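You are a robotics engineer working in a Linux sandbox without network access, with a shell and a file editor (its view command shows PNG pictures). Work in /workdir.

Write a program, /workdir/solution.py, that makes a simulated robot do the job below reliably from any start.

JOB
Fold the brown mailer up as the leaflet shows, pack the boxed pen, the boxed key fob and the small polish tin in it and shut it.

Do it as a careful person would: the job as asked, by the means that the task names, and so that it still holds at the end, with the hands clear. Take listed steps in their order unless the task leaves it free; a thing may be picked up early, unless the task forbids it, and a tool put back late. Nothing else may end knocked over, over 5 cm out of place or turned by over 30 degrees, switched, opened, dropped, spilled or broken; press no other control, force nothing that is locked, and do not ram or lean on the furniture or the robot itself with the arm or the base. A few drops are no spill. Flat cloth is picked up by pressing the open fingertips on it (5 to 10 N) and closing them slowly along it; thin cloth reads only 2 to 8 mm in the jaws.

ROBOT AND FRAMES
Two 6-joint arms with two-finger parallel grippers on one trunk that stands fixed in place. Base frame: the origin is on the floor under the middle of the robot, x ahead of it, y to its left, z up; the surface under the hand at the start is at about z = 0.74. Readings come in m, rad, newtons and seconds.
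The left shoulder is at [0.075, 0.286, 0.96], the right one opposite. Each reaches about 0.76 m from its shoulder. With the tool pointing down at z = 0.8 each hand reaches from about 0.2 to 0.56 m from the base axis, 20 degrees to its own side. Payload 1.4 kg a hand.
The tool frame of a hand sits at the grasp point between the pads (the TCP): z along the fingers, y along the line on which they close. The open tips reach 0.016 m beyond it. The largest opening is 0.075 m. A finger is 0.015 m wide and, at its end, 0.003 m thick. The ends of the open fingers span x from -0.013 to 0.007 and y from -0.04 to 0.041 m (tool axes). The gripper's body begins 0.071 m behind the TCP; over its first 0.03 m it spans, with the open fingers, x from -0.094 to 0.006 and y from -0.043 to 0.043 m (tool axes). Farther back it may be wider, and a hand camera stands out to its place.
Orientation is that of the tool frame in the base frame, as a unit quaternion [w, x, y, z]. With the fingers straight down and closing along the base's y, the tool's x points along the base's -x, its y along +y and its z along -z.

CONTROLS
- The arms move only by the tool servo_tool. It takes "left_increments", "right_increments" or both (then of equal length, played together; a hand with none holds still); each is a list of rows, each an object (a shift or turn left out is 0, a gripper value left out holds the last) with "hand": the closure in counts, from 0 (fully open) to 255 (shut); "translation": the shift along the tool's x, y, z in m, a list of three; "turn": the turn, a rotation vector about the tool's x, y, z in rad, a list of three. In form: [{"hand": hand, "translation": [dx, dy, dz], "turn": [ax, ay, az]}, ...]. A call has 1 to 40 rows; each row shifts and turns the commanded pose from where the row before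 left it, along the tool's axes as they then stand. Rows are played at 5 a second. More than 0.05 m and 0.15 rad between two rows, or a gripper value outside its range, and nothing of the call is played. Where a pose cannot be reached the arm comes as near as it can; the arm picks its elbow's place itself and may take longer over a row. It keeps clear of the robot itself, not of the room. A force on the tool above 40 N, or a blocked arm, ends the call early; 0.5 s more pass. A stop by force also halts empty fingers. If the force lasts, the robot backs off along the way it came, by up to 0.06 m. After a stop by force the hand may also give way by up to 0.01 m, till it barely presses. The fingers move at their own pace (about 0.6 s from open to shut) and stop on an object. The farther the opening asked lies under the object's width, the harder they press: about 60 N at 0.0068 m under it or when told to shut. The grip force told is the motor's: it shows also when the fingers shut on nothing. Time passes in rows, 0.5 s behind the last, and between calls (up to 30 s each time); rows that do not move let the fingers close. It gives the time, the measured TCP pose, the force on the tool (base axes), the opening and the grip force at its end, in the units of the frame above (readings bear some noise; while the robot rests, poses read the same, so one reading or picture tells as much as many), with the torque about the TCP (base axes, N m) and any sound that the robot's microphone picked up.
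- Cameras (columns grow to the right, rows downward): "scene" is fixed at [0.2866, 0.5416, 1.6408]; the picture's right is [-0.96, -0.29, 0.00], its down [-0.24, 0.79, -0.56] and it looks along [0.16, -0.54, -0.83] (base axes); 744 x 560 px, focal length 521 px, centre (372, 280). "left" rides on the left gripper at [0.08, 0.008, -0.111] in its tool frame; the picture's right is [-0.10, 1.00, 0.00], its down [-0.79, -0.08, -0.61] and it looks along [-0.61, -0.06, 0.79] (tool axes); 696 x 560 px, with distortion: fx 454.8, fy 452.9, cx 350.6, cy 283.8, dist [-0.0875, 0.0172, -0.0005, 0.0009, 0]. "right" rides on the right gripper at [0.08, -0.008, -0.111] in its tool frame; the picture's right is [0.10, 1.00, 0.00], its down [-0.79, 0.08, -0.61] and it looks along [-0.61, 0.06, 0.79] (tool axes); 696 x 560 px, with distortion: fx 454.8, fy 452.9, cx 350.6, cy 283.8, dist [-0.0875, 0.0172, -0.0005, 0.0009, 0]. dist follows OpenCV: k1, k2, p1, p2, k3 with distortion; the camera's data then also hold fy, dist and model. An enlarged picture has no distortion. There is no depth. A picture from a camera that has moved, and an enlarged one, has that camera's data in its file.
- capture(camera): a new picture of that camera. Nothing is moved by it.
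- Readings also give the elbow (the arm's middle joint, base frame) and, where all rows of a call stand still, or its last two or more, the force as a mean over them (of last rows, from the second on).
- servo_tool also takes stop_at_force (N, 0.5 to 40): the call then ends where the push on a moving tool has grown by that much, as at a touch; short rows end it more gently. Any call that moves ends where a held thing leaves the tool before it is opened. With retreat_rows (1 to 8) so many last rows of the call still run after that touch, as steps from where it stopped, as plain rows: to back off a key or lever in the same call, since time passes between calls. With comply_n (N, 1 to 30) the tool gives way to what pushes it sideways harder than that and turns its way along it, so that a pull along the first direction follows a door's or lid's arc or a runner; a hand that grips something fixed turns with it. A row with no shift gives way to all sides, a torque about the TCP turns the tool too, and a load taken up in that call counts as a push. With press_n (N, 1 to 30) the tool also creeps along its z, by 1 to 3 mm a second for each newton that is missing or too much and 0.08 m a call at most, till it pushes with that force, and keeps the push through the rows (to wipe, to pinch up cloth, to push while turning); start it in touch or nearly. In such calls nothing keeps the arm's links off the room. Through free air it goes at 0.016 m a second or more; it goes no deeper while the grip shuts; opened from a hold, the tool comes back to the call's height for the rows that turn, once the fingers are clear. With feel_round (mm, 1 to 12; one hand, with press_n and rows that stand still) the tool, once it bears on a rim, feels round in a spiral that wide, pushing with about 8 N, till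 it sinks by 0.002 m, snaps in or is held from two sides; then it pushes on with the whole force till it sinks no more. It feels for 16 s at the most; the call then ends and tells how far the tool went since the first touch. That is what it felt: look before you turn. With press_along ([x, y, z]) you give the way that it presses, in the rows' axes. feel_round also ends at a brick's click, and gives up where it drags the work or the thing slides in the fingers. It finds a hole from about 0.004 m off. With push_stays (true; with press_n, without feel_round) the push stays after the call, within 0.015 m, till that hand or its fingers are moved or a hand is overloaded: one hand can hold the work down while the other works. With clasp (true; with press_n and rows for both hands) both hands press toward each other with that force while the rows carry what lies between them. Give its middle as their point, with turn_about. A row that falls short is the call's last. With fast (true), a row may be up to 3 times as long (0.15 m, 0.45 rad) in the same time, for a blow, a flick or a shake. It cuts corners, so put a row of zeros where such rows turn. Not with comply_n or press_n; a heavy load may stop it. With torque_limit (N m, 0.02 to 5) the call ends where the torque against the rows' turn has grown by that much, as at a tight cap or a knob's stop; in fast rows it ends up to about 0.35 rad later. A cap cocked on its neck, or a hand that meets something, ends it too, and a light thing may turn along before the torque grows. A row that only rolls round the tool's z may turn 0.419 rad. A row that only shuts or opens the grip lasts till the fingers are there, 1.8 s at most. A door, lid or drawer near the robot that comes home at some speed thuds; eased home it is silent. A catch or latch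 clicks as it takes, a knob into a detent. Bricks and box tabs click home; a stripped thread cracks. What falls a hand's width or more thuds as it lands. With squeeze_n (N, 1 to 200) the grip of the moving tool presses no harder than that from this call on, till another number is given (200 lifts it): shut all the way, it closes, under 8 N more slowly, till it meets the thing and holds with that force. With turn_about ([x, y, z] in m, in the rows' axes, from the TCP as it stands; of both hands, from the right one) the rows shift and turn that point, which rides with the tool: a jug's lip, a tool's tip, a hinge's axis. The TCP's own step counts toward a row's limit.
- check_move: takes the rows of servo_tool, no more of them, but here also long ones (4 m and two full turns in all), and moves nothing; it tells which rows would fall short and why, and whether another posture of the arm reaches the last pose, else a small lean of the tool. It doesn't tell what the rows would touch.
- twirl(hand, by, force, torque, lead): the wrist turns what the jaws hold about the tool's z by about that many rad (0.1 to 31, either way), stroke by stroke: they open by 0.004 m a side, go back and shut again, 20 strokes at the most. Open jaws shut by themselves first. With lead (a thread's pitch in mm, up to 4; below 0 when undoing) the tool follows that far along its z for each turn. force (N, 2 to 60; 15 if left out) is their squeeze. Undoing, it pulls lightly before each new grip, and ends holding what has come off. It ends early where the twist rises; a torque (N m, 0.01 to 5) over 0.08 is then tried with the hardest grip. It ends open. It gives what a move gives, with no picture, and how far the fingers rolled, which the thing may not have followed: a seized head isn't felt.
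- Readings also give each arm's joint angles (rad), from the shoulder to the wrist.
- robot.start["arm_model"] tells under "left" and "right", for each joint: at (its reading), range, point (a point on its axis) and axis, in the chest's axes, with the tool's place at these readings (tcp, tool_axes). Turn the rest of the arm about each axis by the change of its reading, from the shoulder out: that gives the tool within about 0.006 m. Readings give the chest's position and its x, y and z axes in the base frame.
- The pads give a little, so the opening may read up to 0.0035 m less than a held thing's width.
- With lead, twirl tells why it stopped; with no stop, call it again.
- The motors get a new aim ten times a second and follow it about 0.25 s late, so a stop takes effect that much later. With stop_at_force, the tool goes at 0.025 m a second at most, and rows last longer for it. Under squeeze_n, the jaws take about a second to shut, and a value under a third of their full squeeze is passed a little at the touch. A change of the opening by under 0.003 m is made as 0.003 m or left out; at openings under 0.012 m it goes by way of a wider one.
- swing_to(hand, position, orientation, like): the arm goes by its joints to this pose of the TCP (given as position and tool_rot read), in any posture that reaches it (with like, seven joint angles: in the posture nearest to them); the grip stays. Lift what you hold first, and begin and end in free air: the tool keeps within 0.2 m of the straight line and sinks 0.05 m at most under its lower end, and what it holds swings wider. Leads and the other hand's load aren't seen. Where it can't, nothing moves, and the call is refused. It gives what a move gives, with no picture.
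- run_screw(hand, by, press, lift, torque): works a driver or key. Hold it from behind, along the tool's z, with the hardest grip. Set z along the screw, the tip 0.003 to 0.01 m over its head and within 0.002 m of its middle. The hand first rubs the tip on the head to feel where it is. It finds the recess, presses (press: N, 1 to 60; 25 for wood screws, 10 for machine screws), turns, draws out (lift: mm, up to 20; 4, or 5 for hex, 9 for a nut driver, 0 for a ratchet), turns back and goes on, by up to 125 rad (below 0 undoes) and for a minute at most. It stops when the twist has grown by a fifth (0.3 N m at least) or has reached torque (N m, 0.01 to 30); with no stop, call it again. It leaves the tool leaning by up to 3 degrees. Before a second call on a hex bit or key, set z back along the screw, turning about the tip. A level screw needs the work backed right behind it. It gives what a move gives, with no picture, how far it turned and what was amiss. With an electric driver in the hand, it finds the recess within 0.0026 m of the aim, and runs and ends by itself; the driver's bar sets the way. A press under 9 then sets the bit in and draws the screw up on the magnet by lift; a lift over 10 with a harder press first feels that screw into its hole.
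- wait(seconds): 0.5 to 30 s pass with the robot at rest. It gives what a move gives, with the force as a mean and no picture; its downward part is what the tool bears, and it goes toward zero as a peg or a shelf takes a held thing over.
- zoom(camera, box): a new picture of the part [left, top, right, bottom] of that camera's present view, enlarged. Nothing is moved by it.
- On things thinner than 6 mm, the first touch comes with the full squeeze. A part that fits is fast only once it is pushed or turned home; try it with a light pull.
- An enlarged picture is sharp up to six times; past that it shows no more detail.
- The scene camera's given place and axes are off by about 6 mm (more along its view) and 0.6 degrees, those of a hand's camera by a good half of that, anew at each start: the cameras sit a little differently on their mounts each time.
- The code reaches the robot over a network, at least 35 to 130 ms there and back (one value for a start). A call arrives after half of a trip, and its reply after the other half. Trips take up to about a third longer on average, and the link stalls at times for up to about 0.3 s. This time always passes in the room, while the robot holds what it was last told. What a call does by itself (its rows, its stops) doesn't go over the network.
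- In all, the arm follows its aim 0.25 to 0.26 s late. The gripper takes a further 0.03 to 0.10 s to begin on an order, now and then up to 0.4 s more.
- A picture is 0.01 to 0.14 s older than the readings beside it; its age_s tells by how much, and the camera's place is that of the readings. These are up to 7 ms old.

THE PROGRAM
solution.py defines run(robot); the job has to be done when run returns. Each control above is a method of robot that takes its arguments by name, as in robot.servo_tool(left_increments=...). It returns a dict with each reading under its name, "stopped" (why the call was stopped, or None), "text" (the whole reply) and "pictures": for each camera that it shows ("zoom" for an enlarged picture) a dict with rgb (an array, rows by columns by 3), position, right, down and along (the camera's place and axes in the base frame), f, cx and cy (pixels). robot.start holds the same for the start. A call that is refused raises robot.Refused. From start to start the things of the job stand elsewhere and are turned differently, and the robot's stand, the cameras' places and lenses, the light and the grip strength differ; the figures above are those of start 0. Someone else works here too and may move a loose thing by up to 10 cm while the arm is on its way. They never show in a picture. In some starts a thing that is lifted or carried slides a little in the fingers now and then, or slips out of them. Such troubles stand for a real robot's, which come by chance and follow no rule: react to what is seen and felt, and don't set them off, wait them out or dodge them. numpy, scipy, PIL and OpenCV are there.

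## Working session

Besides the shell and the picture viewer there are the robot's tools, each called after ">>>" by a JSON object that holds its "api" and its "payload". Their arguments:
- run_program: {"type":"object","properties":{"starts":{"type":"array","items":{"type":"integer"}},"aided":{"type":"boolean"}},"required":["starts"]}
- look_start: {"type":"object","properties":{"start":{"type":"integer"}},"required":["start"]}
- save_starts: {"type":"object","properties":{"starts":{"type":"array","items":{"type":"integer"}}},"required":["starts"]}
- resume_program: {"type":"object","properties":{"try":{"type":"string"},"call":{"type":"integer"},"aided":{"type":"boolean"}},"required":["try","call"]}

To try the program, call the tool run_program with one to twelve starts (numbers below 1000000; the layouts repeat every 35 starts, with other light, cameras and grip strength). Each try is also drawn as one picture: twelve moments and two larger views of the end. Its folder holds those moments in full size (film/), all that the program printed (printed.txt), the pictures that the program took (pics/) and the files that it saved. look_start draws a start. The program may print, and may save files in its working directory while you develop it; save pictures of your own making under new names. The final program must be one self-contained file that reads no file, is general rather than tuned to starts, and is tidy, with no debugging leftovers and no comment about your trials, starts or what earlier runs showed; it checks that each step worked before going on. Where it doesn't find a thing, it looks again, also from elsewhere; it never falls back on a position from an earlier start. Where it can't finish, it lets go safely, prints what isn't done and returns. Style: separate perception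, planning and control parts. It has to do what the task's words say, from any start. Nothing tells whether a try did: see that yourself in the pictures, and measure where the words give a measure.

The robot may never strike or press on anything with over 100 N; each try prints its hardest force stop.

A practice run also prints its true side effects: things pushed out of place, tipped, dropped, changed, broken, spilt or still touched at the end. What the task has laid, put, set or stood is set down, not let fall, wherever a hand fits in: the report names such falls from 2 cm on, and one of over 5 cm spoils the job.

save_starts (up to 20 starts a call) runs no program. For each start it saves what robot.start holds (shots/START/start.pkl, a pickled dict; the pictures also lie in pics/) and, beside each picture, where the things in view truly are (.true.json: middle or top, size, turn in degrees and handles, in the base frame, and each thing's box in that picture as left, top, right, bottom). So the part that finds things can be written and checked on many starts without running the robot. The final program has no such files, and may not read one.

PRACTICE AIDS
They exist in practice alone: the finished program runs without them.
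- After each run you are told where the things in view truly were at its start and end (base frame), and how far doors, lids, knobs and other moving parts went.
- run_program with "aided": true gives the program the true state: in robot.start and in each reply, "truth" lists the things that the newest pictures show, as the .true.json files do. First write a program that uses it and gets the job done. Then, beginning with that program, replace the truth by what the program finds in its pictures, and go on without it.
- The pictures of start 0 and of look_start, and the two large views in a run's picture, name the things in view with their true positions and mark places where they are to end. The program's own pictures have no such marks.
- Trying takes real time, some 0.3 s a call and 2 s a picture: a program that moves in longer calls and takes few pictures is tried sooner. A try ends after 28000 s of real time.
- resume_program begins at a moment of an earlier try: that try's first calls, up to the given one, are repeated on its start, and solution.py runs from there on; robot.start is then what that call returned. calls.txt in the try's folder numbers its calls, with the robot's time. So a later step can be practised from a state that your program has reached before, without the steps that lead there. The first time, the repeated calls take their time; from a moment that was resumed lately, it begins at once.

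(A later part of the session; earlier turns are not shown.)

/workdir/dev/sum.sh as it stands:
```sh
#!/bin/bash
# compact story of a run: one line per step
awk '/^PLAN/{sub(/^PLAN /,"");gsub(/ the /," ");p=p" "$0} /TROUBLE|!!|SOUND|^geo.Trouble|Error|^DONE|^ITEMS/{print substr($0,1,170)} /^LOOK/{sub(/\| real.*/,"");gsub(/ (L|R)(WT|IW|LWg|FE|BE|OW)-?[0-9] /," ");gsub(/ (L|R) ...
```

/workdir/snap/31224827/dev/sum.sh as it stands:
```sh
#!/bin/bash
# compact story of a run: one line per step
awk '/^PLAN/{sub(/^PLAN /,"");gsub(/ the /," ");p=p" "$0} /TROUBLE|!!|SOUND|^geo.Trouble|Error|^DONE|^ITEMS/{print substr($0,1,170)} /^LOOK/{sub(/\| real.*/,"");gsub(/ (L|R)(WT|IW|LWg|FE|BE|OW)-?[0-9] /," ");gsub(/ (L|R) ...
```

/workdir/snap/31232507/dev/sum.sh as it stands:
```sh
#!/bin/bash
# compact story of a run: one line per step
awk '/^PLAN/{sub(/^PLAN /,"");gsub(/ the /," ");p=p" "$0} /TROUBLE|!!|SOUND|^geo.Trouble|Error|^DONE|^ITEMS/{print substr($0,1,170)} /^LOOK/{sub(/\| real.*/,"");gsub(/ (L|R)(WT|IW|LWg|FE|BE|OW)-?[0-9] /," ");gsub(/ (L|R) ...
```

>>> {"api": "run_program", "payload": {"starts": [17,9,0,5,11,2], "aided": true}}

```text
start 17: the program ran to its end; ended at 1843 s after 974 calls; force stops 1, the hardest at 40 N; side effects: none; picture: runs/094_start17/film.png
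truly, at the start (base frame, m): brown mailer middle [0.341, 0.09, 0.741], turned -69.0 degrees; boxed pen middle [0.413, -0.265, 0.766], turned -139.0 degrees; brown mailer inside top [0.345, 0.092, 0.743], turned -69.0 degrees; boxed key fob middle [0.37, -0.329, 0.766], turned -139.0 degrees; small polish tin middle [0.29, -0.226, 0.766], turned -139.0 degrees; brown mailer front wall middle [0.251, 0.055, 0.741], turned to 0.0 degrees (shut 90.0, open 0.0); order board middle [0.365, -0.267, 0.749], turned -139.0 degrees; brown mailer right front ear middle [0.299, -0.064, 0.741], turned to -0.0 degrees (shut 90.0, open 0.0); brown mailer right outer wall middle [0.392, -0.039, 0.741], turned to 0.0 degrees (shut 90.0, open 0.0); brown mailer left front ear middle [0.206, 0.174, 0.741], turned to -0.0 degrees (shut 90.0, open 0.0); brown mailer right inner wall middle [0.42, -0.111, 0.741], turned to 0.0 degrees (shut 90.0, open 0.0); brown mailer right wall top middle [0.406, -0.076, 0.741], turned to 0.0 degrees (shut 90.0, open 0.0); brown mailer back wall middle [0.432, 0.125, 0.741], turned to -0.0 degrees (shut 90.0, open 0.0); brown mailer left outer wall middle [0.291, 0.219, 0.741], turned to 0.0 degrees (shut 90.0, open 0.0); brown mailer right back ear middle [0.477, 0.006, 0.741], turned to 0.0 degrees (shut 90.0, open 0.0); brown mailer left wall top middle [0.276, 0.256, 0.741], turned to 0.0 degrees (shut 90.0, open 0.0)
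truly, at the end (base frame, m): brown mailer middle [0.423, 0.168, 0.741], turned -77.0 degrees; boxed pen middle [0.413, -0.265, 0.766], turned -139.0 degrees; brown mailer inside top [0.427, 0.169, 0.743], turned -77.0 degrees; boxed key fob middle [0.37, -0.329, 0.766], turned -139.0 degrees; small polish tin middle [0.29, -0.226, 0.766], turned -139.0 degrees; brown mailer right lid wing middle [0.532, 0.071, 0.87], turned to 0.9 degrees (shut 90.0, open 0.0); brown mailer tuck flap middle [0.515, 0.189, 0.961], turned to 0.3 degrees (shut 90.0, open 0.0); brown mailer right inner wall middle [0.457, 0.015, 0.789], turned to 73.6 degrees (shut 90.0, open 0.0); brown mailer front wall middle [0.355, 0.153, 0.776], turned to 77.6 degrees (shut 90.0, open 0.0); brown mailer lid middle [0.506, 0.187, 0.87], turned to 9.3 degrees (shut 90.0, open 0.0); brown mailer right front ear middle [0.405, 0.058, 0.781], turned to 81.9 degrees (shut 90.0, open 0.0); brown mailer left front ear middle [0.359, 0.26, 0.781], turned to 82.1 degrees (shut 90.0, open 0.0); brown mailer right back ear middle [0.487, 0.08, 0.782], turned to 89.9 degrees (shut 90.0, open 0.0); brown mailer right wall top middle [0.461, -0.003, 0.758], turned to 40.4 degrees (shut 90.0, open 0.0); brown mailer left lid wing middle [0.48, 0.303, 0.87], turned to 1.3 degrees (shut 90.0, open 0.0); brown mailer left inner wall middle [0.382, 0.347, 0.819], turned to 3.5 degrees (shut 90.0, open 0.0)
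truly, parts that move: brown mailer front wall turns from 90 (shut) to 0 (open) degrees: 0 at the start, 0 to 143 on the way, 77.6 at the end; brown mailer right front ear turns from 90 (shut) to 0 (open) degrees: -0 at the start, -11.8 to 157.5 on the way, 81.9 at the end; brown mailer right outer wall turns from 90 (shut) to 0 (open) degrees: 0 at the start, 0 to 90.4 on the way, 11.5 at the end; brown mailer left front ear turns from 90 (shut) to 0 (open) degrees: -0 at the start, -11.8 to 155.5 on the way, 82.1 at the end; brown mailer right inner wall turns from 90 (shut) to 0 (open) degrees: 0 at the start, -1.6 to 124.8 on the way, 73.6 at the end; brown mailer right wall top turns from 90 (shut) to 0 (open) degrees: 0 at the start, 0 to 70.1 on the way, 40.4 at the end; brown mailer back wall turns from 90 (shut) to 0 (open) degrees: -0 at the start, -0 to 92.2 on the way, 75.1 at the end; brown mailer left outer wall turns from 90 (shut) to 0 (open) degrees: 0 at the start, 0 to 88.4 on the way, 36.7 at the end
EXC Trouble('could not roll the right inner wall over; the right inner wall is stuck')

start 9: the program ran to its end; ended at 1490 s after 755 calls; force stops 0; side effects: none; picture: runs/094_start9/film.png
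truly, at the start (base frame, m): brown mailer middle [0.389, 0.125, 0.741], turned -63.0 degrees; boxed pen middle [0.5, -0.327, 0.766], turned 58.0 degrees; brown mailer inside top [0.392, 0.127, 0.743], turned -63.0 degrees; boxed key fob middle [0.523, -0.254, 0.766], turned 58.0 degrees; small polish tin middle [0.629, -0.329, 0.766], turned 58.0 degrees; brown mailer front wall middle [0.303, 0.081, 0.741], turned to 0.0 degrees (shut 90.0, open 0.0); brown mailer left front ear middle [0.245, 0.195, 0.741], turned to -0.0 degrees (shut 90.0, open 0.0); brown mailer right front ear middle [0.362, -0.032, 0.741], turned to -0.0 degrees (shut 90.0, open 0.0); brown mailer left outer wall middle [0.325, 0.249, 0.741], turned to 0.0 degrees (shut 90.0, open 0.0); brown mailer right outer wall middle [0.452, 0.002, 0.741], turned to 0.0 degrees (shut 90.0, open 0.0); brown mailer left wall top middle [0.307, 0.283, 0.741], turned to 0.0 degrees (shut 90.0, open 0.0); brown mailer right wall top middle [0.47, -0.033, 0.741], turned to 0.0 degrees (shut 90.0, open 0.0); brown mailer back wall middle [0.475, 0.17, 0.741], turned to -0.0 degrees (shut 90.0, open 0.0); brown mailer left inner wall middle [0.29, 0.317, 0.741], turned to 0.0 degrees (shut 90.0, open 0.0); brown mailer left back ear middle [0.415, 0.282, 0.741], turned to 0.0 degrees (shut 90.0, open 0.0); brown mailer right inner wall middle [0.488, -0.067, 0.741], turned to 0.0 degrees (shut 90.0, open 0.0)
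truly, at the end (base frame, m): brown mailer middle [0.431, 0.162, 0.741], turned -85.0 degrees; boxed pen middle [0.5, -0.327, 0.766], turned 58.0 degrees; brown mailer inside top [0.435, 0.162, 0.743], turned -85.0 degrees; boxed key fob middle [0.523, -0.254, 0.766], turned 58.0 degrees; small polish tin middle [0.629, -0.329, 0.766], turned 58.0 degrees; brown mailer front wall middle [0.363, 0.156, 0.776], turned to 78.1 degrees (shut 90.0, open 0.0); brown mailer tuck flap middle [0.531, 0.171, 0.96], turned to 0.0 degrees (shut 90.0, open 0.0); brown mailer right inner wall middle [0.442, 0.048, 0.815], turned to 72.9 degrees (shut 90.0, open 0.0); brown mailer right front ear middle [0.4, 0.057, 0.781], turned to 87.3 degrees (shut 90.0, open 0.0); brown mailer right wall top middle [0.445, 0.015, 0.8], turned to 36.6 degrees (shut 90.0, open 0.0); brown mailer left lid wing middle [0.508, 0.288, 0.87], turned to 1.2 degrees (shut 90.0, open 0.0); brown mailer right outer wall middle [0.443, 0.037, 0.769], turned to 51.3 degrees (shut 90.0, open 0.0); brown mailer lid middle [0.52, 0.17, 0.869], turned to 8.1 degrees (shut 90.0, open 0.0); brown mailer right lid wing middle [0.531, 0.052, 0.87], turned to 0.0 degrees (shut 90.0, open 0.0); brown mailer left front ear middle [0.381, 0.26, 0.781], turned to 85.2 degrees (shut 90.0, open 0.0); brown mailer right back ear middle [0.484, 0.068, 0.782], turned to 93.9 degrees (shut 90.0, open 0.0)
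truly, parts that move: brown mailer front wall turns from 90 (shut) to 0 (open) degrees: 0 at the start, 0 to 144.6 on the way, 78.1 at the end; brown mailer left front ear turns from 90 (shut) to 0 (open) degrees: -0 at the start, -14.9 to 164.8 on the way, 85.2 at the end; brown mailer right front ear turns from 90 (shut) to 0 (open) degrees: -0 at the start, -15 to 159.1 on the way, 87.3 at the end; brown mailer left outer wall turns from 90 (shut) to 0 (open) degrees: 0 at the start, 0 to 70.3 on the way, 23.2 at the end; brown mailer right outer wall turns from 90 (shut) to 0 (open) degrees: 0 at the start, 0 to 90.5 on the way, 51.3 at the end; brown mailer left wall top turns from 90 (shut) to 0 (open) degrees: 0 at the start, 0 to 39.2 on the way, 16.6 at the end; brown mailer right wall top turns from 90 (shut) to 0 (open) degrees: 0 at the start, -0.1 to 69.7 on the way, 36.6 at the end; brown mailer back wall turns from 90 (shut) to 0 (open) degrees: -0 at the start, -0 to 92.2 on the way, 74.4 at the end
EXC Trouble('could not roll the right inner wall over; the right inner wall is stuck')

start 0: the program ran to its end; ended at 1833 s after 957 calls; force stops 0; side effects: none; picture: runs/094_start0/film.png
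truly, at the start (base frame, m): brown mailer middle [0.336, 0.153, 0.741], turned -107.0 degrees; boxed pen middle [0.417, -0.327, 0.766], turned 64.0 degrees; brown mailer inside top [0.34, 0.152, 0.743], turned -107.0 degrees; boxed key fob middle [0.432, -0.252, 0.766], turned 64.0 degrees; small polish tin middle [0.545, -0.316, 0.766], turned 64.0 degrees; brown mailer right front ear middle [0.208, 0.058, 0.741], turned to -0.0 degrees (shut 90.0, open 0.0); brown mailer right outer wall middle [0.296, 0.02, 0.741], turned to 0.0 degrees (shut 90.0, open 0.0); brown mailer right wall top middle [0.285, -0.017, 0.741], turned to 0.0 degrees (shut 90.0, open 0.0); brown mailer front wall middle [0.244, 0.181, 0.741], turned to 0.0 degrees (shut 90.0, open 0.0); brown mailer right inner wall middle [0.274, -0.054, 0.741], turned to 0.0 degrees (shut 90.0, open 0.0); brown mailer right back ear middle [0.391, 0.003, 0.741], turned to 0.0 degrees (shut 90.0, open 0.0); brown mailer back wall middle [0.429, 0.125, 0.741], turned to -0.0 degrees (shut 90.0, open 0.0); brown mailer left front ear middle [0.281, 0.303, 0.741], turned to -0.0 degrees (shut 90.0, open 0.0); brown mailer right lid wing middle [0.487, -0.016, 0.741], turned to 0.0 degrees (shut 90.0, open 0.0); brown mailer left outer wall middle [0.376, 0.286, 0.741], turned to 0.0 degrees (shut 90.0, open 0.0); brown mailer lid middle [0.521, 0.098, 0.741], turned to -0.0 degrees (shut 90.0, open 0.0)
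truly, at the end (base frame, m): brown mailer middle [0.396, 0.201, 0.741], turned -87.0 degrees; boxed pen middle [0.417, -0.327, 0.766], turned 64.0 degrees; brown mailer inside top [0.4, 0.202, 0.743], turned -87.0 degrees; boxed key fob middle [0.432, -0.252, 0.766], turned 64.0 degrees; small polish tin middle [0.545, -0.316, 0.766], turned 64.0 degrees; brown mailer tuck flap middle [0.492, 0.207, 0.961], turned to 0.0 degrees (shut 90.0, open 0.0); brown mailer lid middle [0.483, 0.206, 0.87], turned to 9.8 degrees (shut 90.0, open 0.0); brown mailer right inner wall middle [0.406, 0.037, 0.792], turned to 72.8 degrees (shut 90.0, open 0.0); brown mailer right lid wing middle [0.49, 0.088, 0.87], turned to 0.0 degrees (shut 90.0, open 0.0); brown mailer right front ear middle [0.361, 0.096, 0.78], turned to 82.0 degrees (shut 90.0, open 0.0); brown mailer left lid wing middle [0.475, 0.325, 0.87], turned to 1.2 degrees (shut 90.0, open 0.0); brown mailer front wall middle [0.328, 0.198, 0.776], turned to 79.1 degrees (shut 90.0, open 0.0); brown mailer right wall top middle [0.406, 0.026, 0.758], turned to 28.6 degrees (shut 90.0, open 0.0); brown mailer left front ear middle [0.35, 0.301, 0.78], turned to 85.3 degrees (shut 90.0, open 0.0); brown mailer left inner wall middle [0.386, 0.386, 0.818], turned to 1.0 degrees (shut 90.0, open 0.0); brown mailer right back ear middle [0.447, 0.1, 0.782], turned to 81.1 degrees (shut 90.0, open 0.0)
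truly, parts that move: brown mailer right front ear turns from 90 (shut) to 0 (open) degrees: -0 at the start, -15.1 to 155.9 on the way, 82 at the end; brown mailer right outer wall turns from 90 (shut) to 0 (open) degrees: 0 at the start, 0 to 90.5 on the way, 11.2 at the end; brown mailer right wall top turns from 90 (shut) to 0 (open) degrees: 0 at the start, 0 to 59.3 on the way, 28.6 at the end; brown mailer front wall turns from 90 (shut) to 0 (open) degrees: 0 at the start, 0 to 144.5 on the way, 79.1 at the end; brown mailer right inner wall turns from 90 (shut) to 0 (open) degrees: 0 at the start, 0 to 124.5 on the way, 72.8 at the end; brown mailer right back ear turns from 90 (shut) to 0 (open) degrees: 0 at the start, -9.1 to 149.3 on the way, 81.1 at the end; brown mailer back wall turns from 90 (shut) to 0 (open) degrees: -0 at the start, -0 to 92.2 on the way, 74.4 at the end; brown mailer left front ear turns from 90 (shut) to 0 (open) degrees: -0 at the start, -15.1 to 163.8 on the way, 85.3 at the end
EXC Trouble('could not roll the right inner wall over; stopped in row 1 (right hand): the held thing left the tool; the commanded pose is now the measured one')

start 5: the program ran to its end; ended at 1726 s after 894 calls; force stops 0; side effects: none; picture: runs/094_start5/film.png
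truly, at the start (base frame, m): brown mailer middle [0.372, 0.098, 0.741], turned -78.0 degrees; boxed pen middle [0.541, -0.26, 0.766], turned -114.0 degrees; brown mailer inside top [0.376, 0.099, 0.743], turned -78.0 degrees; boxed key fob middle [0.529, -0.336, 0.766], turned -114.0 degrees; small polish tin middle [0.413, -0.277, 0.766], turned -114.0 degrees; brown mailer front wall middle [0.278, 0.078, 0.741], turned to 0.0 degrees (shut 90.0, open 0.0); brown mailer right front ear middle [0.306, -0.047, 0.741], turned to -0.0 degrees (shut 90.0, open 0.0); brown mailer left front ear middle [0.251, 0.202, 0.741], turned to -0.0 degrees (shut 90.0, open 0.0); brown mailer right outer wall middle [0.402, -0.037, 0.741], turned to 0.0 degrees (shut 90.0, open 0.0); brown mailer right wall top middle [0.41, -0.075, 0.741], turned to 0.0 degrees (shut 90.0, open 0.0); brown mailer left outer wall middle [0.342, 0.234, 0.741], turned to 0.0 degrees (shut 90.0, open 0.0); brown mailer back wall middle [0.467, 0.119, 0.741], turned to -0.0 degrees (shut 90.0, open 0.0); brown mailer right inner wall middle [0.418, -0.113, 0.741], turned to 0.0 degrees (shut 90.0, open 0.0); brown mailer left wall top middle [0.334, 0.272, 0.741], turned to 0.0 degrees (shut 90.0, open 0.0); brown mailer right back ear middle [0.493, -0.006, 0.741], turned to 0.0 degrees (shut 90.0, open 0.0); brown mailer left back ear middle [0.438, 0.243, 0.741], turned to 0.0 degrees (shut 90.0, open 0.0)
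truly, at the end (base frame, m): brown mailer middle [0.438, 0.187, 0.741], turned -89.0 degrees; boxed pen middle [0.541, -0.26, 0.766], turned -114.0 degrees; brown mailer inside top [0.442, 0.187, 0.743], turned -89.0 degrees; boxed key fob middle [0.529, -0.336, 0.766], turned -114.0 degrees; small polish tin middle [0.413, -0.277, 0.766], turned -114.0 degrees; brown mailer right lid wing middle [0.529, 0.069, 0.869], turned to -0.0 degrees (shut 90.0, open 0.0); brown mailer tuck flap middle [0.538, 0.188, 0.96], turned to 0.0 degrees (shut 90.0, open 0.0); brown mailer right inner wall middle [0.44, 0.034, 0.795], turned to 72.6 degrees (shut 90.0, open 0.0); brown mailer front wall middle [0.365, 0.186, 0.775], turned to 71.8 degrees (shut 90.0, open 0.0); brown mailer lid middle [0.527, 0.188, 0.869], turned to 9.4 degrees (shut 90.0, open 0.0); brown mailer right front ear middle [0.393, 0.083, 0.783], turned to 83.5 degrees (shut 90.0, open 0.0); brown mailer left front ear middle [0.39, 0.291, 0.783], turned to 80.2 degrees (shut 90.0, open 0.0); brown mailer right wall top middle [0.441, 0.014, 0.765], turned to 40.1 degrees (shut 90.0, open 0.0); brown mailer left lid wing middle [0.525, 0.307, 0.869], turned to 1.4 degrees (shut 90.0, open 0.0); brown mailer right back ear middle [0.484, 0.086, 0.782], turned to 86.4 degrees (shut 90.0, open 0.0); brown mailer right outer wall middle [0.44, 0.049, 0.752], turned to 17.1 degrees (shut 90.0, open 0.0)
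truly, parts that move: brown mailer front wall turns from 90 (shut) to 0 (open) degrees: 0 at the start, 0 to 138.8 on the way, 71.8 at the end; brown mailer right front ear turns from 90 (shut) to 0 (open) degrees: -0 at the start, -5.1 to 154.8 on the way, 83.5 at the end; brown mailer left front ear turns from 90 (shut) to 0 (open) degrees: -0 at the start, -4.2 to 154.2 on the way, 80.2 at the end; brown mailer right outer wall turns from 90 (shut) to 0 (open) degrees: 0 at the start, -0.1 to 90.4 on the way, 17.1 at the end; brown mailer right wall top turns from 90 (shut) to 0 (open) degrees: 0 at the start, -0.1 to 69.7 on the way, 40.1 at the end; brown mailer left outer wall turns from 90 (shut) to 0 (open) degrees: 0 at the start, 0 to 69.5 on the way, 22.7 at the end; brown mailer back wall turns from 90 (shut) to 0 (open) degrees: -0 at the start, -0 to 92.2 on the way, 73.5 at the end; brown mailer right inner wall turns from 90 (shut) to 0 (open) degrees: 0 at the start, -1.3 to 123.9 on the way, 72.6 at the end
EXC Trouble('could not roll the right inner wall over; the right inner wall is stuck')

start 11: the program ran to its end; ended at 418 s after 200 calls; force stops 0; side effects: none; picture: runs/094_start11/film.png
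truly, at the start (base frame, m): brown mailer middle [0.365, 0.245, 0.741], turned -98.0 degrees; boxed pen middle [0.378, -0.173, 0.766], turned 64.0 degrees; brown mailer inside top [0.369, 0.245, 0.743], turned -98.0 degrees; boxed key fob middle [0.393, -0.098, 0.766], turned 64.0 degrees; small polish tin middle [0.506, -0.161, 0.766], turned 64.0 degrees; brown mailer back wall middle [0.461, 0.231, 0.741], turned to -0.0 degrees (shut 90.0, open 0.0); brown mailer right outer wall middle [0.345, 0.108, 0.741], turned to 0.0 degrees (shut 90.0, open 0.0); brown mailer front wall middle [0.269, 0.259, 0.741], turned to 0.0 degrees (shut 90.0, open 0.0); brown mailer right back ear middle [0.441, 0.105, 0.741], turned to 0.0 degrees (shut 90.0, open 0.0); brown mailer right wall top middle [0.339, 0.069, 0.741], turned to 0.0 degrees (shut 90.0, open 0.0); brown mailer right front ear middle [0.252, 0.133, 0.741], turned to -0.0 degrees (shut 90.0, open 0.0); order board middle [0.421, -0.153, 0.749], turned 64.0 degrees; brown mailer left outer wall middle [0.385, 0.383, 0.741], turned to 0.0 degrees (shut 90.0, open 0.0); brown mailer right inner wall middle [0.334, 0.032, 0.741], turned to 0.0 degrees (shut 90.0, open 0.0); brown mailer lid middle [0.555, 0.217, 0.741], turned to -0.0 degrees (shut 90.0, open 0.0); brown mailer left back ear middle [0.478, 0.358, 0.741], turned to 0.0 degrees (shut 90.0, open 0.0)
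truly, at the end (base frame, m): brown mailer middle [0.387, 0.2, 0.753], turned -66.0 degrees; boxed pen middle [0.378, -0.173, 0.766], turned 64.0 degrees; brown mailer inside top [0.391, 0.201, 0.753], turned -66.0 degrees; boxed key fob middle [0.392, -0.099, 0.766], turned 66.0 degrees; brown mailer right front ear middle [0.352, 0.045, 0.77], turned to 0.0 degrees (shut 90.0, open 0.0); brown mailer right inner wall middle [0.474, 0.002, 0.753], turned to -0.0 degrees (shut 90.0, open 0.0); brown mailer right wall top middle [0.459, 0.037, 0.753], turned to 0.1 degrees (shut 90.0, open 0.0); brown mailer right outer wall middle [0.443, 0.073, 0.753], turned to 0.0 degrees (shut 90.0, open 0.0); order board middle [0.421, -0.153, 0.749], turned 64.0 degrees; brown mailer front wall middle [0.3, 0.161, 0.77], turned to 0.2 degrees (shut 90.0, open 0.0); brown mailer right back ear middle [0.525, 0.121, 0.742], turned to 0.0 degrees (shut 90.0, open 0.0); brown mailer left front ear middle [0.249, 0.278, 0.77], turned to 0.0 degrees (shut 90.0, open 0.0); brown mailer left outer wall middle [0.331, 0.327, 0.753], turned to 0.0 degrees (shut 90.0, open 0.0); brown mailer back wall middle [0.475, 0.239, 0.742], turned to 11.1 degrees (shut 90.0, open 0.0); brown mailer left wall top middle [0.315, 0.362, 0.753], turned to 0.2 degrees (shut 90.0, open 0.0); brown mailer right lid wing middle [0.61, 0.169, 0.742], turned to 0.0 degrees (shut 90.0, open 0.0)
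truly, parts that move: brown mailer back wall turns from 90 (shut) to 0 (open) degrees: -0 at the start, -0 to 40.6 on the way, 11.1 at the end; brown mailer right outer wall turns from 90 (shut) to 0 (open) degrees: 0 at the start, 0 to 0 on the way, 0 at the end; brown mailer front wall turns from 90 (shut) to 0 (open) degrees: 0 at the start, 0 to 11 on the way, 0.2 at the end; brown mailer right back ear turns from 90 (shut) to 0 (open) degrees: 0 at the start, 0 to 0 on the way, 0 at the end; brown mailer right wall top turns from 90 (shut) to 0 (open) degrees: 0 at the start, 0 to 0.1 on the way, 0.1 at the end; brown mailer right front ear turns from 90 (shut) to 0 (open) degrees: -0 at the start, -0 to -0 on the way, 0 at the end; brown mailer left outer wall turns from 90 (shut) to 0 (open) degrees: 0 at the start, 0 to 0 on the way, 0 at the end; brown mailer right inner wall turns from 90 (shut) to 0 (open) degrees: 0 at the start, 0 to 0 on the way, -0 at the end
EXC Trouble("could not bend the front wall; right hand out of reach, approached as far as the arm can: row 1 (row 1: the arm would meet the robot's body; short by 0.011 m and 0.052 rad)")

start 2: the program ran to its end; ended at 334 s after 158 calls; force stops 0; side effects: none; picture: runs/094_start2/film.png
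truly, at the start (base frame, m): brown mailer middle [0.329, 0.157, 0.741], turned -71.0 degrees; boxed pen middle [0.465, -0.301, 0.766], turned 163.0 degrees; brown mailer inside top [0.333, 0.158, 0.743], turned -71.0 degrees; boxed key fob middle [0.389, -0.298, 0.766], turned 163.0 degrees; small polish tin middle [0.435, -0.176, 0.766], turned 163.0 degrees; brown mailer front wall middle [0.238, 0.126, 0.741], turned to 0.0 degrees (shut 90.0, open 0.0); brown mailer right outer wall middle [0.374, 0.025, 0.741], turned to 0.0 degrees (shut 90.0, open 0.0); brown mailer right front ear middle [0.28, 0.005, 0.741], turned to -0.0 degrees (shut 90.0, open 0.0); brown mailer right wall top middle [0.387, -0.011, 0.741], turned to 0.0 degrees (shut 90.0, open 0.0); brown mailer back wall middle [0.421, 0.188, 0.741], turned to -0.0 degrees (shut 90.0, open 0.0); brown mailer right back ear middle [0.461, 0.067, 0.741], turned to 0.0 degrees (shut 90.0, open 0.0); brown mailer right inner wall middle [0.399, -0.048, 0.741], turned to 0.0 degrees (shut 90.0, open 0.0); brown mailer left front ear middle [0.198, 0.247, 0.741], turned to -0.0 degrees (shut 90.0, open 0.0); brown mailer left outer wall middle [0.284, 0.288, 0.741], turned to 0.0 degrees (shut 90.0, open 0.0); brown mailer left back ear middle [0.379, 0.309, 0.741], turned to 0.0 degrees (shut 90.0, open 0.0); brown mailer lid middle [0.512, 0.219, 0.741], turned to -0.0 degrees (shut 90.0, open 0.0)
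truly, at the end (base frame, m): brown mailer middle [0.33, 0.158, 0.75], turned -71.0 degrees; boxed pen middle [0.465, -0.301, 0.766], turned 163.0 degrees; brown mailer inside top [0.334, 0.159, 0.751], turned -71.0 degrees; brown mailer right inner wall middle [0.4, -0.046, 0.75], turned to -0.0 degrees (shut 90.0, open 0.0); brown mailer right wall top middle [0.388, -0.01, 0.75], turned to -0.0 degrees (shut 90.0, open 0.0); brown mailer right outer wall middle [0.375, 0.027, 0.75], turned to 0.0 degrees (shut 90.0, open 0.0); brown mailer front wall middle [0.24, 0.127, 0.763], turned to 0.0 degrees (shut 90.0, open 0.0); brown mailer right front ear middle [0.282, 0.007, 0.763], turned to 0.0 degrees (shut 90.0, open 0.0); brown mailer right back ear middle [0.462, 0.068, 0.742], turned to -0.0 degrees (shut 90.0, open 0.0); brown mailer back wall middle [0.422, 0.189, 0.743], turned to 9.0 degrees (shut 90.0, open 0.0); order board middle [0.439, -0.262, 0.749], turned 163.0 degrees; brown mailer left front ear middle [0.199, 0.248, 0.763], turned to 0.0 degrees (shut 90.0, open 0.0); brown mailer left outer wall middle [0.286, 0.29, 0.75], turned to 0.0 degrees (shut 90.0, open 0.0); brown mailer right lid wing middle [0.551, 0.108, 0.743], turned to -0.2 degrees (shut 90.0, open 0.0); brown mailer lid middle [0.512, 0.22, 0.743], turned to -1.8 degrees (shut 90.0, open 0.0); brown mailer left back ear middle [0.379, 0.31, 0.742], turned to -0.0 degrees (shut 90.0, open 0.0)
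truly, parts that move: brown mailer front wall turns from 90 (shut) to 0 (open) degrees: 0 at the start, 0 to 0 on the way, 0 at the end; brown mailer right outer wall turns from 90 (shut) to 0 (open) degrees: 0 at the start, 0 to 0 on the way, 0 at the end; brown mailer right front ear turns from 90 (shut) to 0 (open) degrees: -0 at the start, -0 to -0 on the way, 0 at the end; brown mailer right wall top turns from 90 (shut) to 0 (open) degrees: 0 at the start, 0 to 0 on the way, -0 at the end; brown mailer back wall turns from 90 (shut) to 0 (open) degrees: -0 at the start, -0 to 39.7 on the way, 9 at the end; brown mailer right back ear turns from 90 (shut) to 0 (open) degrees: 0 at the start, 0 to 0 on the way, -0 at the end; brown mailer right inner wall turns from 90 (shut) to 0 (open) degrees: 0 at the start, 0 to 0 on the way, -0 at the end; brown mailer left front ear turns from 90 (shut) to 0 (open) degrees: -0 at the start, -0 to -0 on the way, 0 at the end
EXC Trouble('could not bend the front wall; the arms find no way')
```

```bash
cd /workdir; for s in 17 9 0 5 11 2; do echo == $s; dev/sum.sh 094_start$s | cut -c1-150 | tail -n +3 | awk '{print} /roll right/{n++; if(n==1) exit}'; done
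```

```text
== 17
 bend back wall 1.29> 77 188s sh0.97 d1 (0.331 0.100 20.9) 
   !! 95 stopped stopped in row 7 (right hand): the force on the tool passed its limit at 40 N (the readings are from after the stop); the commanded p
  TROUBLE stopped in row 7 (right hand): the force on the tool passed its limit at 40 N (the readings are from after the stop); the commanded pose is 
 bend back wall 1.31> 106 243s sh0.97 d1 (0.331 0.100 20.8) 
 bend back wall 1.27> 134 296s sh0.95 d11 (0.331 0.100 21.3) r10 BW12 L-3 RWT-4 
 bend front wall 0.24 drag 0.00> 158 352s sh0.96 d17 (0.367 0.151 23.7) r11 BW12 L-2 
 bend front wall 0.49> 181 398s sh0.93 d15 (0.373 0.157 23.0) r9 FW3 BW12 
 bend front wall 0.57> 205 450s sh0.96 d12 (0.374 0.160 23.4) r10 FW8 BW13 
 fold up back wall 0.66> 234 503s sh0.94 d1 (0.374 0.159 23.4) r1 FW7 BW36 
 fold up back wall -inf drag 0.00> 259 553s sh0.93 d16 (0.402 0.175 14.1) FW9 BW33 
 fold up back wall 0.25 drag 0.00> 283 597s sh0.92 d4 (0.407 0.175 11.3) FW10 BW33 
 fold up back wall 0.39> 314 651s sh0.90 d1 (0.407 0.175 11.7) FW8 BW77 L10 
 fold up front wall 0.48> 336 698s sh0.84 d1 (0.407 0.175 11.8) FW46 BW76 L10 
 fold up front wall 0.53> 363 747s sh0.88 d1 (0.408 0.175 11.7) FW77 BW76 L9 
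 fold in right back ear 0.32> 392 796s sh0.90 d0 (0.408 0.175 11.6) FW77 BW56 L8 RBE76 
 fold in right front ear 0.65> 419 847s sh0.91 d0 (0.408 0.176 11.7) FW61 BW55 L9 re 
 fold up back wall 0.83> 445 899s sh0.87 d1 (0.408 0.176 11.7) FW61 BW78 L9 re 
 fold in left back ear 0.51> 472 956s sh0.88 d1 (0.408 0.176 11.6) FW61 BW56 L8 LBE79 re 
 fold up front wall 0.81> 496 1003s sh0.91 d0 (0.408 0.176 11.6) FW78 BW55 L9 LBE79 re 
 fold in left front ear 0.50> 525 1065s sh0.94 d0 (0.408 0.176 11.7) FW62 BW56 L8 le re 
 fold up back wall 0.83> 549 1113s sh0.93 d1 (0.409 0.176 11.7) FW62 BW78 L9 le re 
 fold up right wall 0.84> 576 1154s sh0.93 d1 (0.409 0.176 11.7) FW63 BW78 L10 le re 
 fold up right wall 0.87> 603 1194s sh0.94 d0 (0.409 0.176 11.7) FW62 BW78 L9 le re RWT16 
 fold up right wall 0.96> 629 1241s sh0.93 d0 (0.409 0.176 11.8) FW62 BW74 L9 le re ROW33 RWT14 
 fold up left wall 1.25> 656 1289s sh0.93 d0 (0.409 0.177 11.8) FW62 BW74 L10 le re ROW33 RWT13 
 fold up left wall 1.17> 683 1337s sh0.93 d0 (0.409 0.176 11.8) FW62 BW74 L9 le re ROW33 RWT13 
 fold up left wall 0.64> 712 1389s sh0.92 d0 (0.409 0.176 11.8) FW62 BW73 L9 le LOW44 LWT12 re ROW33 RWT12 
 fold up front wall 0.64> 736 1437s sh0.90 d0 (0.409 0.176 11.8) FW78 BW73 L9 le LOW41 LWT21 re ROW30 RWT13 
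 fold up back wall 0.63> 759 1478s sh0.90 d1 (0.410 0.176 11.8) FW78 BW78 L9 le LOW38 LWT19 re ROW23 RWT15 
 roll right inner wall over 0.63> 828 1593s sh0.89 d3 (0.411 0.177 12.2) FW78 BW78 L9 le LOW39 LWT17 re ROW51 RWT46 RIW66 | true RWT40 RIW72 
== 9
 bend back wall 0.93> 69 162s sh0.98 d9 (0.386 0.120 27.2) r8 BW9 L-2 RWT-2 
 bend front wall 0.49> 97 222s sh0.91 d9 (0.387 0.120 27.2) r8 FW44 BW9 
 fold up back wall 0.66> 124 277s sh0.90 d1 (0.386 0.119 27.2) FW43 BW31 L-2 RWT-2 
 fold up back wall -inf drag 0.00> 148 352s sh0.85 d13 (0.405 0.168 12.8) FW43 BW30 L-2 RIW5 
 fold up back wall 0.40> 179 401s sh0.86 d5 (0.402 0.169 13.7) FW43 BW77 L10 
 fold up front wall 0.60> 206 458s sh0.86 d1 (0.402 0.169 13.7) FW79 BW77 L9 RFE-5 
 fold in right back ear 0.29 drag 0.00> 232 518s sh0.88 d6 (0.422 0.149 6.2) FW77 BW75 L8 
 fold in right back ear 0.44> 261 576s sh0.88 d1 (0.421 0.149 6.2) FW79 BW57 L8 RBE83 
 fold in right front ear 0.67> 290 641s sh0.95 d1 (0.421 0.149 6.3) FW62 BW58 L8 re 
 fold up back wall 0.71> 314 688s sh0.86 d2 (0.422 0.150 6.1) FW62 BW77 L9 re 
 fold in left back ear 0.15 drag 0.00> 339 755s sh0.88 d2 (0.421 0.145 5.4) FW62 BW76 L9 re 
 fold in left back ear 0.30> 367 806s sh0.92 d0 (0.421 0.145 5.4) FW62 BW55 L8 LBE82 re 
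 fold in left front ear 0.46> 394 855s sh0.90 d0 (0.421 0.145 5.4) FW63 BW55 L9 le re 
 fold up back wall 0.79> 418 896s sh0.87 d1 (0.421 0.146 5.4) FW63 BW78 L9 le re 
 fold up right wall 1.02> 445 943s sh0.85 d1 (0.421 0.146 5.6) FW63 BW77 L9 le re 
 fold up right wall 1.02> 472 988s sh0.83 d1 (0.422 0.147 5.5) FW62 BW77 L9 le re RWT12 
 fold up right wall 0.95> 499 1036s sh0.87 d0 (0.422 0.147 5.6) FW62 BW77 L9 le re ROW31 RWT19 
 fold up left wall 1.12> 526 1079s sh0.85 d0 (0.422 0.147 5.5) FW62 BW77 L9 le re ROW31 RWT22 
 fold up left wall 1.08> 551 1121s sh0.86 d0 (0.422 0.147 5.5) FW62 BW77 L9 le LWT14 re ROW31 RWT22 
 fold up left wall 0.88> 577 1168s sh0.88 d1 (0.422 0.147 5.4) FW62 BW76 L9 le LOW33 LWT14 re ROW31 RWT20 
 fold up front wall 0.48> 600 1214s sh0.90 d1 (0.422 0.147 5.5) FW79 BW77 L9 le LOW33 LWT12 re ROW31 RWT17 | true LWT17 
 roll right inner wall over 0.71> 665 1326s sh0.87 d3 (0.423 0.149 5.8) FW78 BW78 L9 le LOW32 LWT13 re ROW52 RWT32 RIW80 | true LWT17 RIW72 
== 0
 bend back wall 0.27 drag 0.00> 84 193s sh0.98 d20 (0.344 0.171 -2.1) RIW5 
 bend back wall 0.76> 112 247s sh0.96 d9 (0.345 0.172 -2.1) r8 BW10 L-3 RIW4 
 bend front wall -inf drag 0.00> 138 300s sh0.97 d38 (0.361 0.161 14.3) r9 BW11 L-2 
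 bend front wall -inf drag 0.00> 165 356s sh0.96 d23 (0.377 0.160 24.2) r9 BW10 
 bend front wall 0.53> 191 406s sh0.89 d11 (0.380 0.161 24.5) r10 FW49 BW10 RIW3 
 fold up back wall 0.67> 219 462s sh0.91 d1 (0.379 0.162 24.5) FW48 BW36 
 fold up back wall -inf drag 0.00> 242 508s sh0.91 d27 (0.395 0.174 15.6) FW48 BW34 RIW2 
 fold up back wall 0.25 drag 0.00> 269 585s sh0.91 d17 (0.389 0.176 3.9) FW48 BW32 
 fold up back wall 0.42> 301 649s sh0.85 d1 (0.389 0.176 4.0) FW48 BW78 L10 
 fold up front wall 0.56> 327 695s sh0.90 d0 (0.390 0.177 4.0) FW79 BW78 L11 RFE-4 
 fold in right back ear 0.54> 354 748s sh0.94 d0 (0.390 0.177 4.0) FW79 BW58 L9 LWT6 RBE82 
 fold in right front ear 0.66> 382 805s sh0.94 d1 (0.389 0.176 4.0) FW63 BW58 L10 LIW-8 re 
 fold up back wall 0.76> 407 854s sh0.91 d1 (0.390 0.177 4.0) FW63 BW79 L10 re 
 fold in left back ear 0.54> 435 910s sh0.94 d0 (0.389 0.177 4.0) FW63 BW56 L9 LBE78 re 
 fold in left front ear 0.30> 464 966s sh0.95 d1 (0.390 0.178 3.9) FW63 BW56 L9 le re 
 fold up back wall 0.77> 488 1014s sh0.94 d0 (0.390 0.178 3.9) FW63 BW79 L10 le re 
 fold up right wall 0.96> 515 1059s sh0.94 d0 (0.390 0.178 4.0) FW63 BW78 L10 le re 
 fold up right wall 0.47> 545 1114s sh0.93 d1 (0.390 0.177 4.0) FW63 BW75 L10 le re ROW46 
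 fold up left wall 1.20> 571 1166s sh0.94 d0 (0.390 0.177 3.9) FW63 BW76 L10 le re ROW45 
 fold up left wall 1.23> 597 1217s sh0.93 d0 (0.390 0.177 4.0) FW63 BW75 L10 le re ROW45 
 fold up left wall 0.59> 627 1275s sh0.92 d0 (0.390 0.177 4.0) FW63 BW72 L10 le LOW47 re ROW45 
 fold up front wall 0.37> 651 1327s sh0.91 d0 (0.390 0.177 4.0) FW79 BW72 L10 le LOW46 re ROW43 RWT10 
 fold up back wall 0.64> 676 1374s sh0.93 d2 (0.390 0.179 3.9) FW79 BW78 L10 le LOW40 LWT10 re ROW42 RWT12 
   !! 712 stopped stopped in row 1 (right hand): the held thing left the tool; the commanded pose is now the measured one
  TROUBLE stopped in row 1 (right hand): the held thing left the tool; the commanded pose is now the measured one 714 1437s 
 roll right inner wall over 0.64> 725 1453s sh0.87 d18 (0.387 0.196 2.8) FW79 BW79 L10 le LOW41 LWT11 re ROW52 RIW102 | true RWT29 RIW73 
== 5
 bend back wall 0.32> 70 170s sh0.98 d10 (0.375 0.097 12.5) r9 BW10 RIW6 
 bend front wall 0.32 drag 0.00> 94 227s sh0.96 d22 (0.392 0.149 21.2) r10 BW11 L-2 RWT-7 
 bend front wall 0.59> 120 277s sh0.89 d12 (0.397 0.152 21.1) r10 FW42 BW10 
 fold up back wall 0.68> 147 334s sh0.91 d1 (0.396 0.152 21.1) FW41 BW32 
 fold up back wall 0.16 drag 0.00> 170 380s sh0.91 d9 (0.406 0.171 12.5) FW41 BW31 
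 fold up back wall 0.42> 202 440s sh0.81 d3 (0.405 0.172 13.1) FW41 BW79 L9 
 fold up front wall 0.58> 227 496s sh0.89 d42 (0.427 0.180 6.1) FW72 BW77 L10 
 fold in right back ear 0.47> 256 550s sh0.91 d0 (0.427 0.180 6.1) FW72 BW60 L9 LWT-10 RBE83 
 fold in right front ear 0.68> 284 610s sh0.91 d0 (0.427 0.181 6.1) FW55 BW60 L9 LWT-11 LIW11 re 
 fold up back wall 0.80> 310 666s sh0.86 d0 (0.427 0.180 6.1) FW55 BW79 L10 re 
 fold in left back ear 0.30 drag 0.00> 335 719s sh0.85 d11 (0.413 0.177 8.3) FW55 BW78 L10 re 
 fold in left back ear 0.44> 363 776s sh0.90 d0 (0.413 0.177 8.2) FW55 BW57 L9 LBE79 re 
 fold up front wall 0.72> 387 828s sh0.91 d0 (0.413 0.177 8.2) FW72 BW56 L10 LBE80 re 
 fold in left front ear 0.54> 416 884s sh0.93 d0 (0.413 0.177 8.2) FW55 BW57 L9 le re 
 fold up back wall 0.79> 440 931s sh0.94 d1 (0.414 0.178 8.2) FW55 BW80 L9 le re 
 fold up front wall 0.69> 463 982s sh0.95 d1 (0.414 0.178 8.2) FW72 BW78 L10 le re 
 fold up right wall 0.95> 490 1029s sh0.95 d1 (0.414 0.179 8.5) FW72 BW78 L10 le re 
 fold up right wall 0.94> 517 1073s sh0.94 d0 (0.414 0.179 8.6) FW72 BW78 L10 le re RWT12 | true RWT18 
 fold up right wall 0.57> 547 1126s sh0.92 d0 (0.414 0.178 8.5) FW71 BW75 L9 le re ROW42 RWT30 | true RWT20 
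 fold up left wall 1.19> 573 1178s sh0.93 d1 (0.414 0.179 8.5) FW72 BW75 L9 le re ROW43 RWT22 
 fold up left wall 1.20> 599 1230s sh0.93 d0 (0.414 0.179 8.5) FW72 BW75 L9 le re ROW42 RWT19 
 fold up left wall 0.95> 625 1283s sh0.93 d1 (0.415 0.180 8.4) FW71 BW73 L9 le LOW33 LWT11 re ROW42 RWT25 | true LWT16 RWT20 
 fold up back wall 0.75> 648 1324s sh0.93 d1 (0.415 0.181 8.4) FW71 BW79 L10 le LOW23 LWT13 re ROW41 RWT25 | true RWT20 
   !! 704 right hand out of reach, approached as far as the arm can row 1 (row 1: the arm can't take that pose from this posture; short by 0.0 m and 0
 roll right inner wall over 0.70> 715 1432s sh0.88 d26 (0.408 0.175 1.3) FW72 BW77 L9 le LOW25 LWT16 re ROW45 RWT43 RIW68 | true RIW72 
== 11
 bend back wall -inf drag 0.00> 71 155s sh0.97 d30 (0.375 0.215 15.7)  
 bend back wall 0.80> 99 202s sh0.96 d9 (0.376 0.215 15.8) r9 BW11 L-3 
 bend front wall 0.36 drag 0.00> 127 261s sh0.96 d14 (0.392 0.197 23.0) r9 BW11 L-2 RIW2 
   !! 129 right hand out of reach, approached as far as the arm can row 35 (row 35: the arm would meet the robot's body; short by 0.004 m and 0.07 rad
   !! 131 right hand out of reach, approached as far as the arm can row 1 (row 1: the arm would meet the robot's body; short by 0.01 m and 0.105 rad)
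  TROUBLE right hand out of reach, approached as far as the arm can: row 1 (row 1: the arm would meet the robot's body; short by 0.01 m and 0.105 rad)
 bend front wall 0.57> 139 295s sh0.94 d10 (0.392 0.197 23.0) r9 BW10 L-2 RFE2 
   !! 141 right hand out of reach, approached as far as the arm can row 15 (row 15: the arm would meet the robot's body; short by 0.007 m and 0.017 ra
   !! 143 right hand out of reach, approached as far as the arm can row 1 (row 1: the arm would meet the robot's body; short by 0.008 m and 0.017 rad)
  TROUBLE right hand out of reach, approached as far as the arm can: row 1 (row 1: the arm would meet the robot's body; short by 0.008 m and 0.017 rad
 bend front wall 0.63> 151 320s sh0.95 d10 (0.392 0.197 23.0) r9 BW11 L-2 
 bend front wall 0.60> 176 366s sh0.95 d15 (0.399 0.199 24.0) r10 FW-2 BW10 RFE3 
   !! 178 right hand out of reach, approached as far as the arm can row 9 (row 9: the arm would meet the robot's body; short by 0.004 m and 0.017 rad)
   !! 180 right hand out of reach, approached as far as the arm can row 1 (row 1: the arm would meet the robot's body; short by 0.007 m and 0.122 rad)
  TROUBLE right hand out of reach, approached as far as the arm can: row 1 (row 1: the arm would meet the robot's body; short by 0.007 m and 0.122 rad
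 bend front wall 0.61> 188 393s sh0.96 d10 (0.399 0.199 24.0) r9 BW10 RFE4 
   !! 190 right hand out of reach, approached as far as the arm can row 9 (row 9: the arm would meet the robot's body; short by 0.008 m and 0.035 rad)
   !! 192 right hand out of reach, approached as far as the arm can row 1 (row 1: the arm would meet the robot's body; short by 0.011 m and 0.052 rad)
  TROUBLE right hand out of reach, approached as far as the arm can: row 1 (row 1: the arm would meet the robot's body; short by 0.011 m and 0.052 rad
 bend front wall 0.82> 200 418s sh0.95 d11 (0.399 0.199 24.0) r10 FW-2 BW10 RFE3 
geo.Trouble: could not bend the front wall; right hand out of reach, approached as far as the arm can: row 1 (row 1: the arm would meet the robot's bo
== 2
 bend back wall 1.23> 70 162s sh0.96 d0 (0.319 0.165 18.5) L-2 
 bend back wall 1.27> 97 212s sh0.96 d2 (0.319 0.165 18.5) r1 BW2 RIW-5 
 bend back wall 1.28> 123 261s sh0.94 d8 (0.319 0.166 18.4) r8 BW10 L-3 RIW-7 
  TROUBLE the arms find no way 123 261s 
 bend front wall -inf> 130 275s sh0.94 d8 (0.319 0.166 18.5) r8 BW10 L-3 RWT5 
  TROUBLE the arms find no way 130 275s 
 bend front wall -inf> 137 290s sh0.94 d8 (0.320 0.166 18.4) r8 BW10 L-3 RIW-9 
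  TROUBLE the arms find no way 137 290s 
 bend front wall -inf> 144 305s sh0.93 d8 (0.319 0.166 18.4) r8 BW10 L-2 RWT7 RIW-10 
  TROUBLE the arms find no way 144 305s 
 bend front wall -inf> 151 319s sh0.93 d8 (0.319 0.166 18.4) r8 BW10 L-2 RWT8 RIW-12 
  TROUBLE the arms find no way 151 319s 
 bend front wall -inf> 158 333s sh0.93 d8 (0.319 0.166 18.4) r8 BW10 L-3 RIW-10 
geo.Trouble: could not bend the front wall; the arms find no way
```

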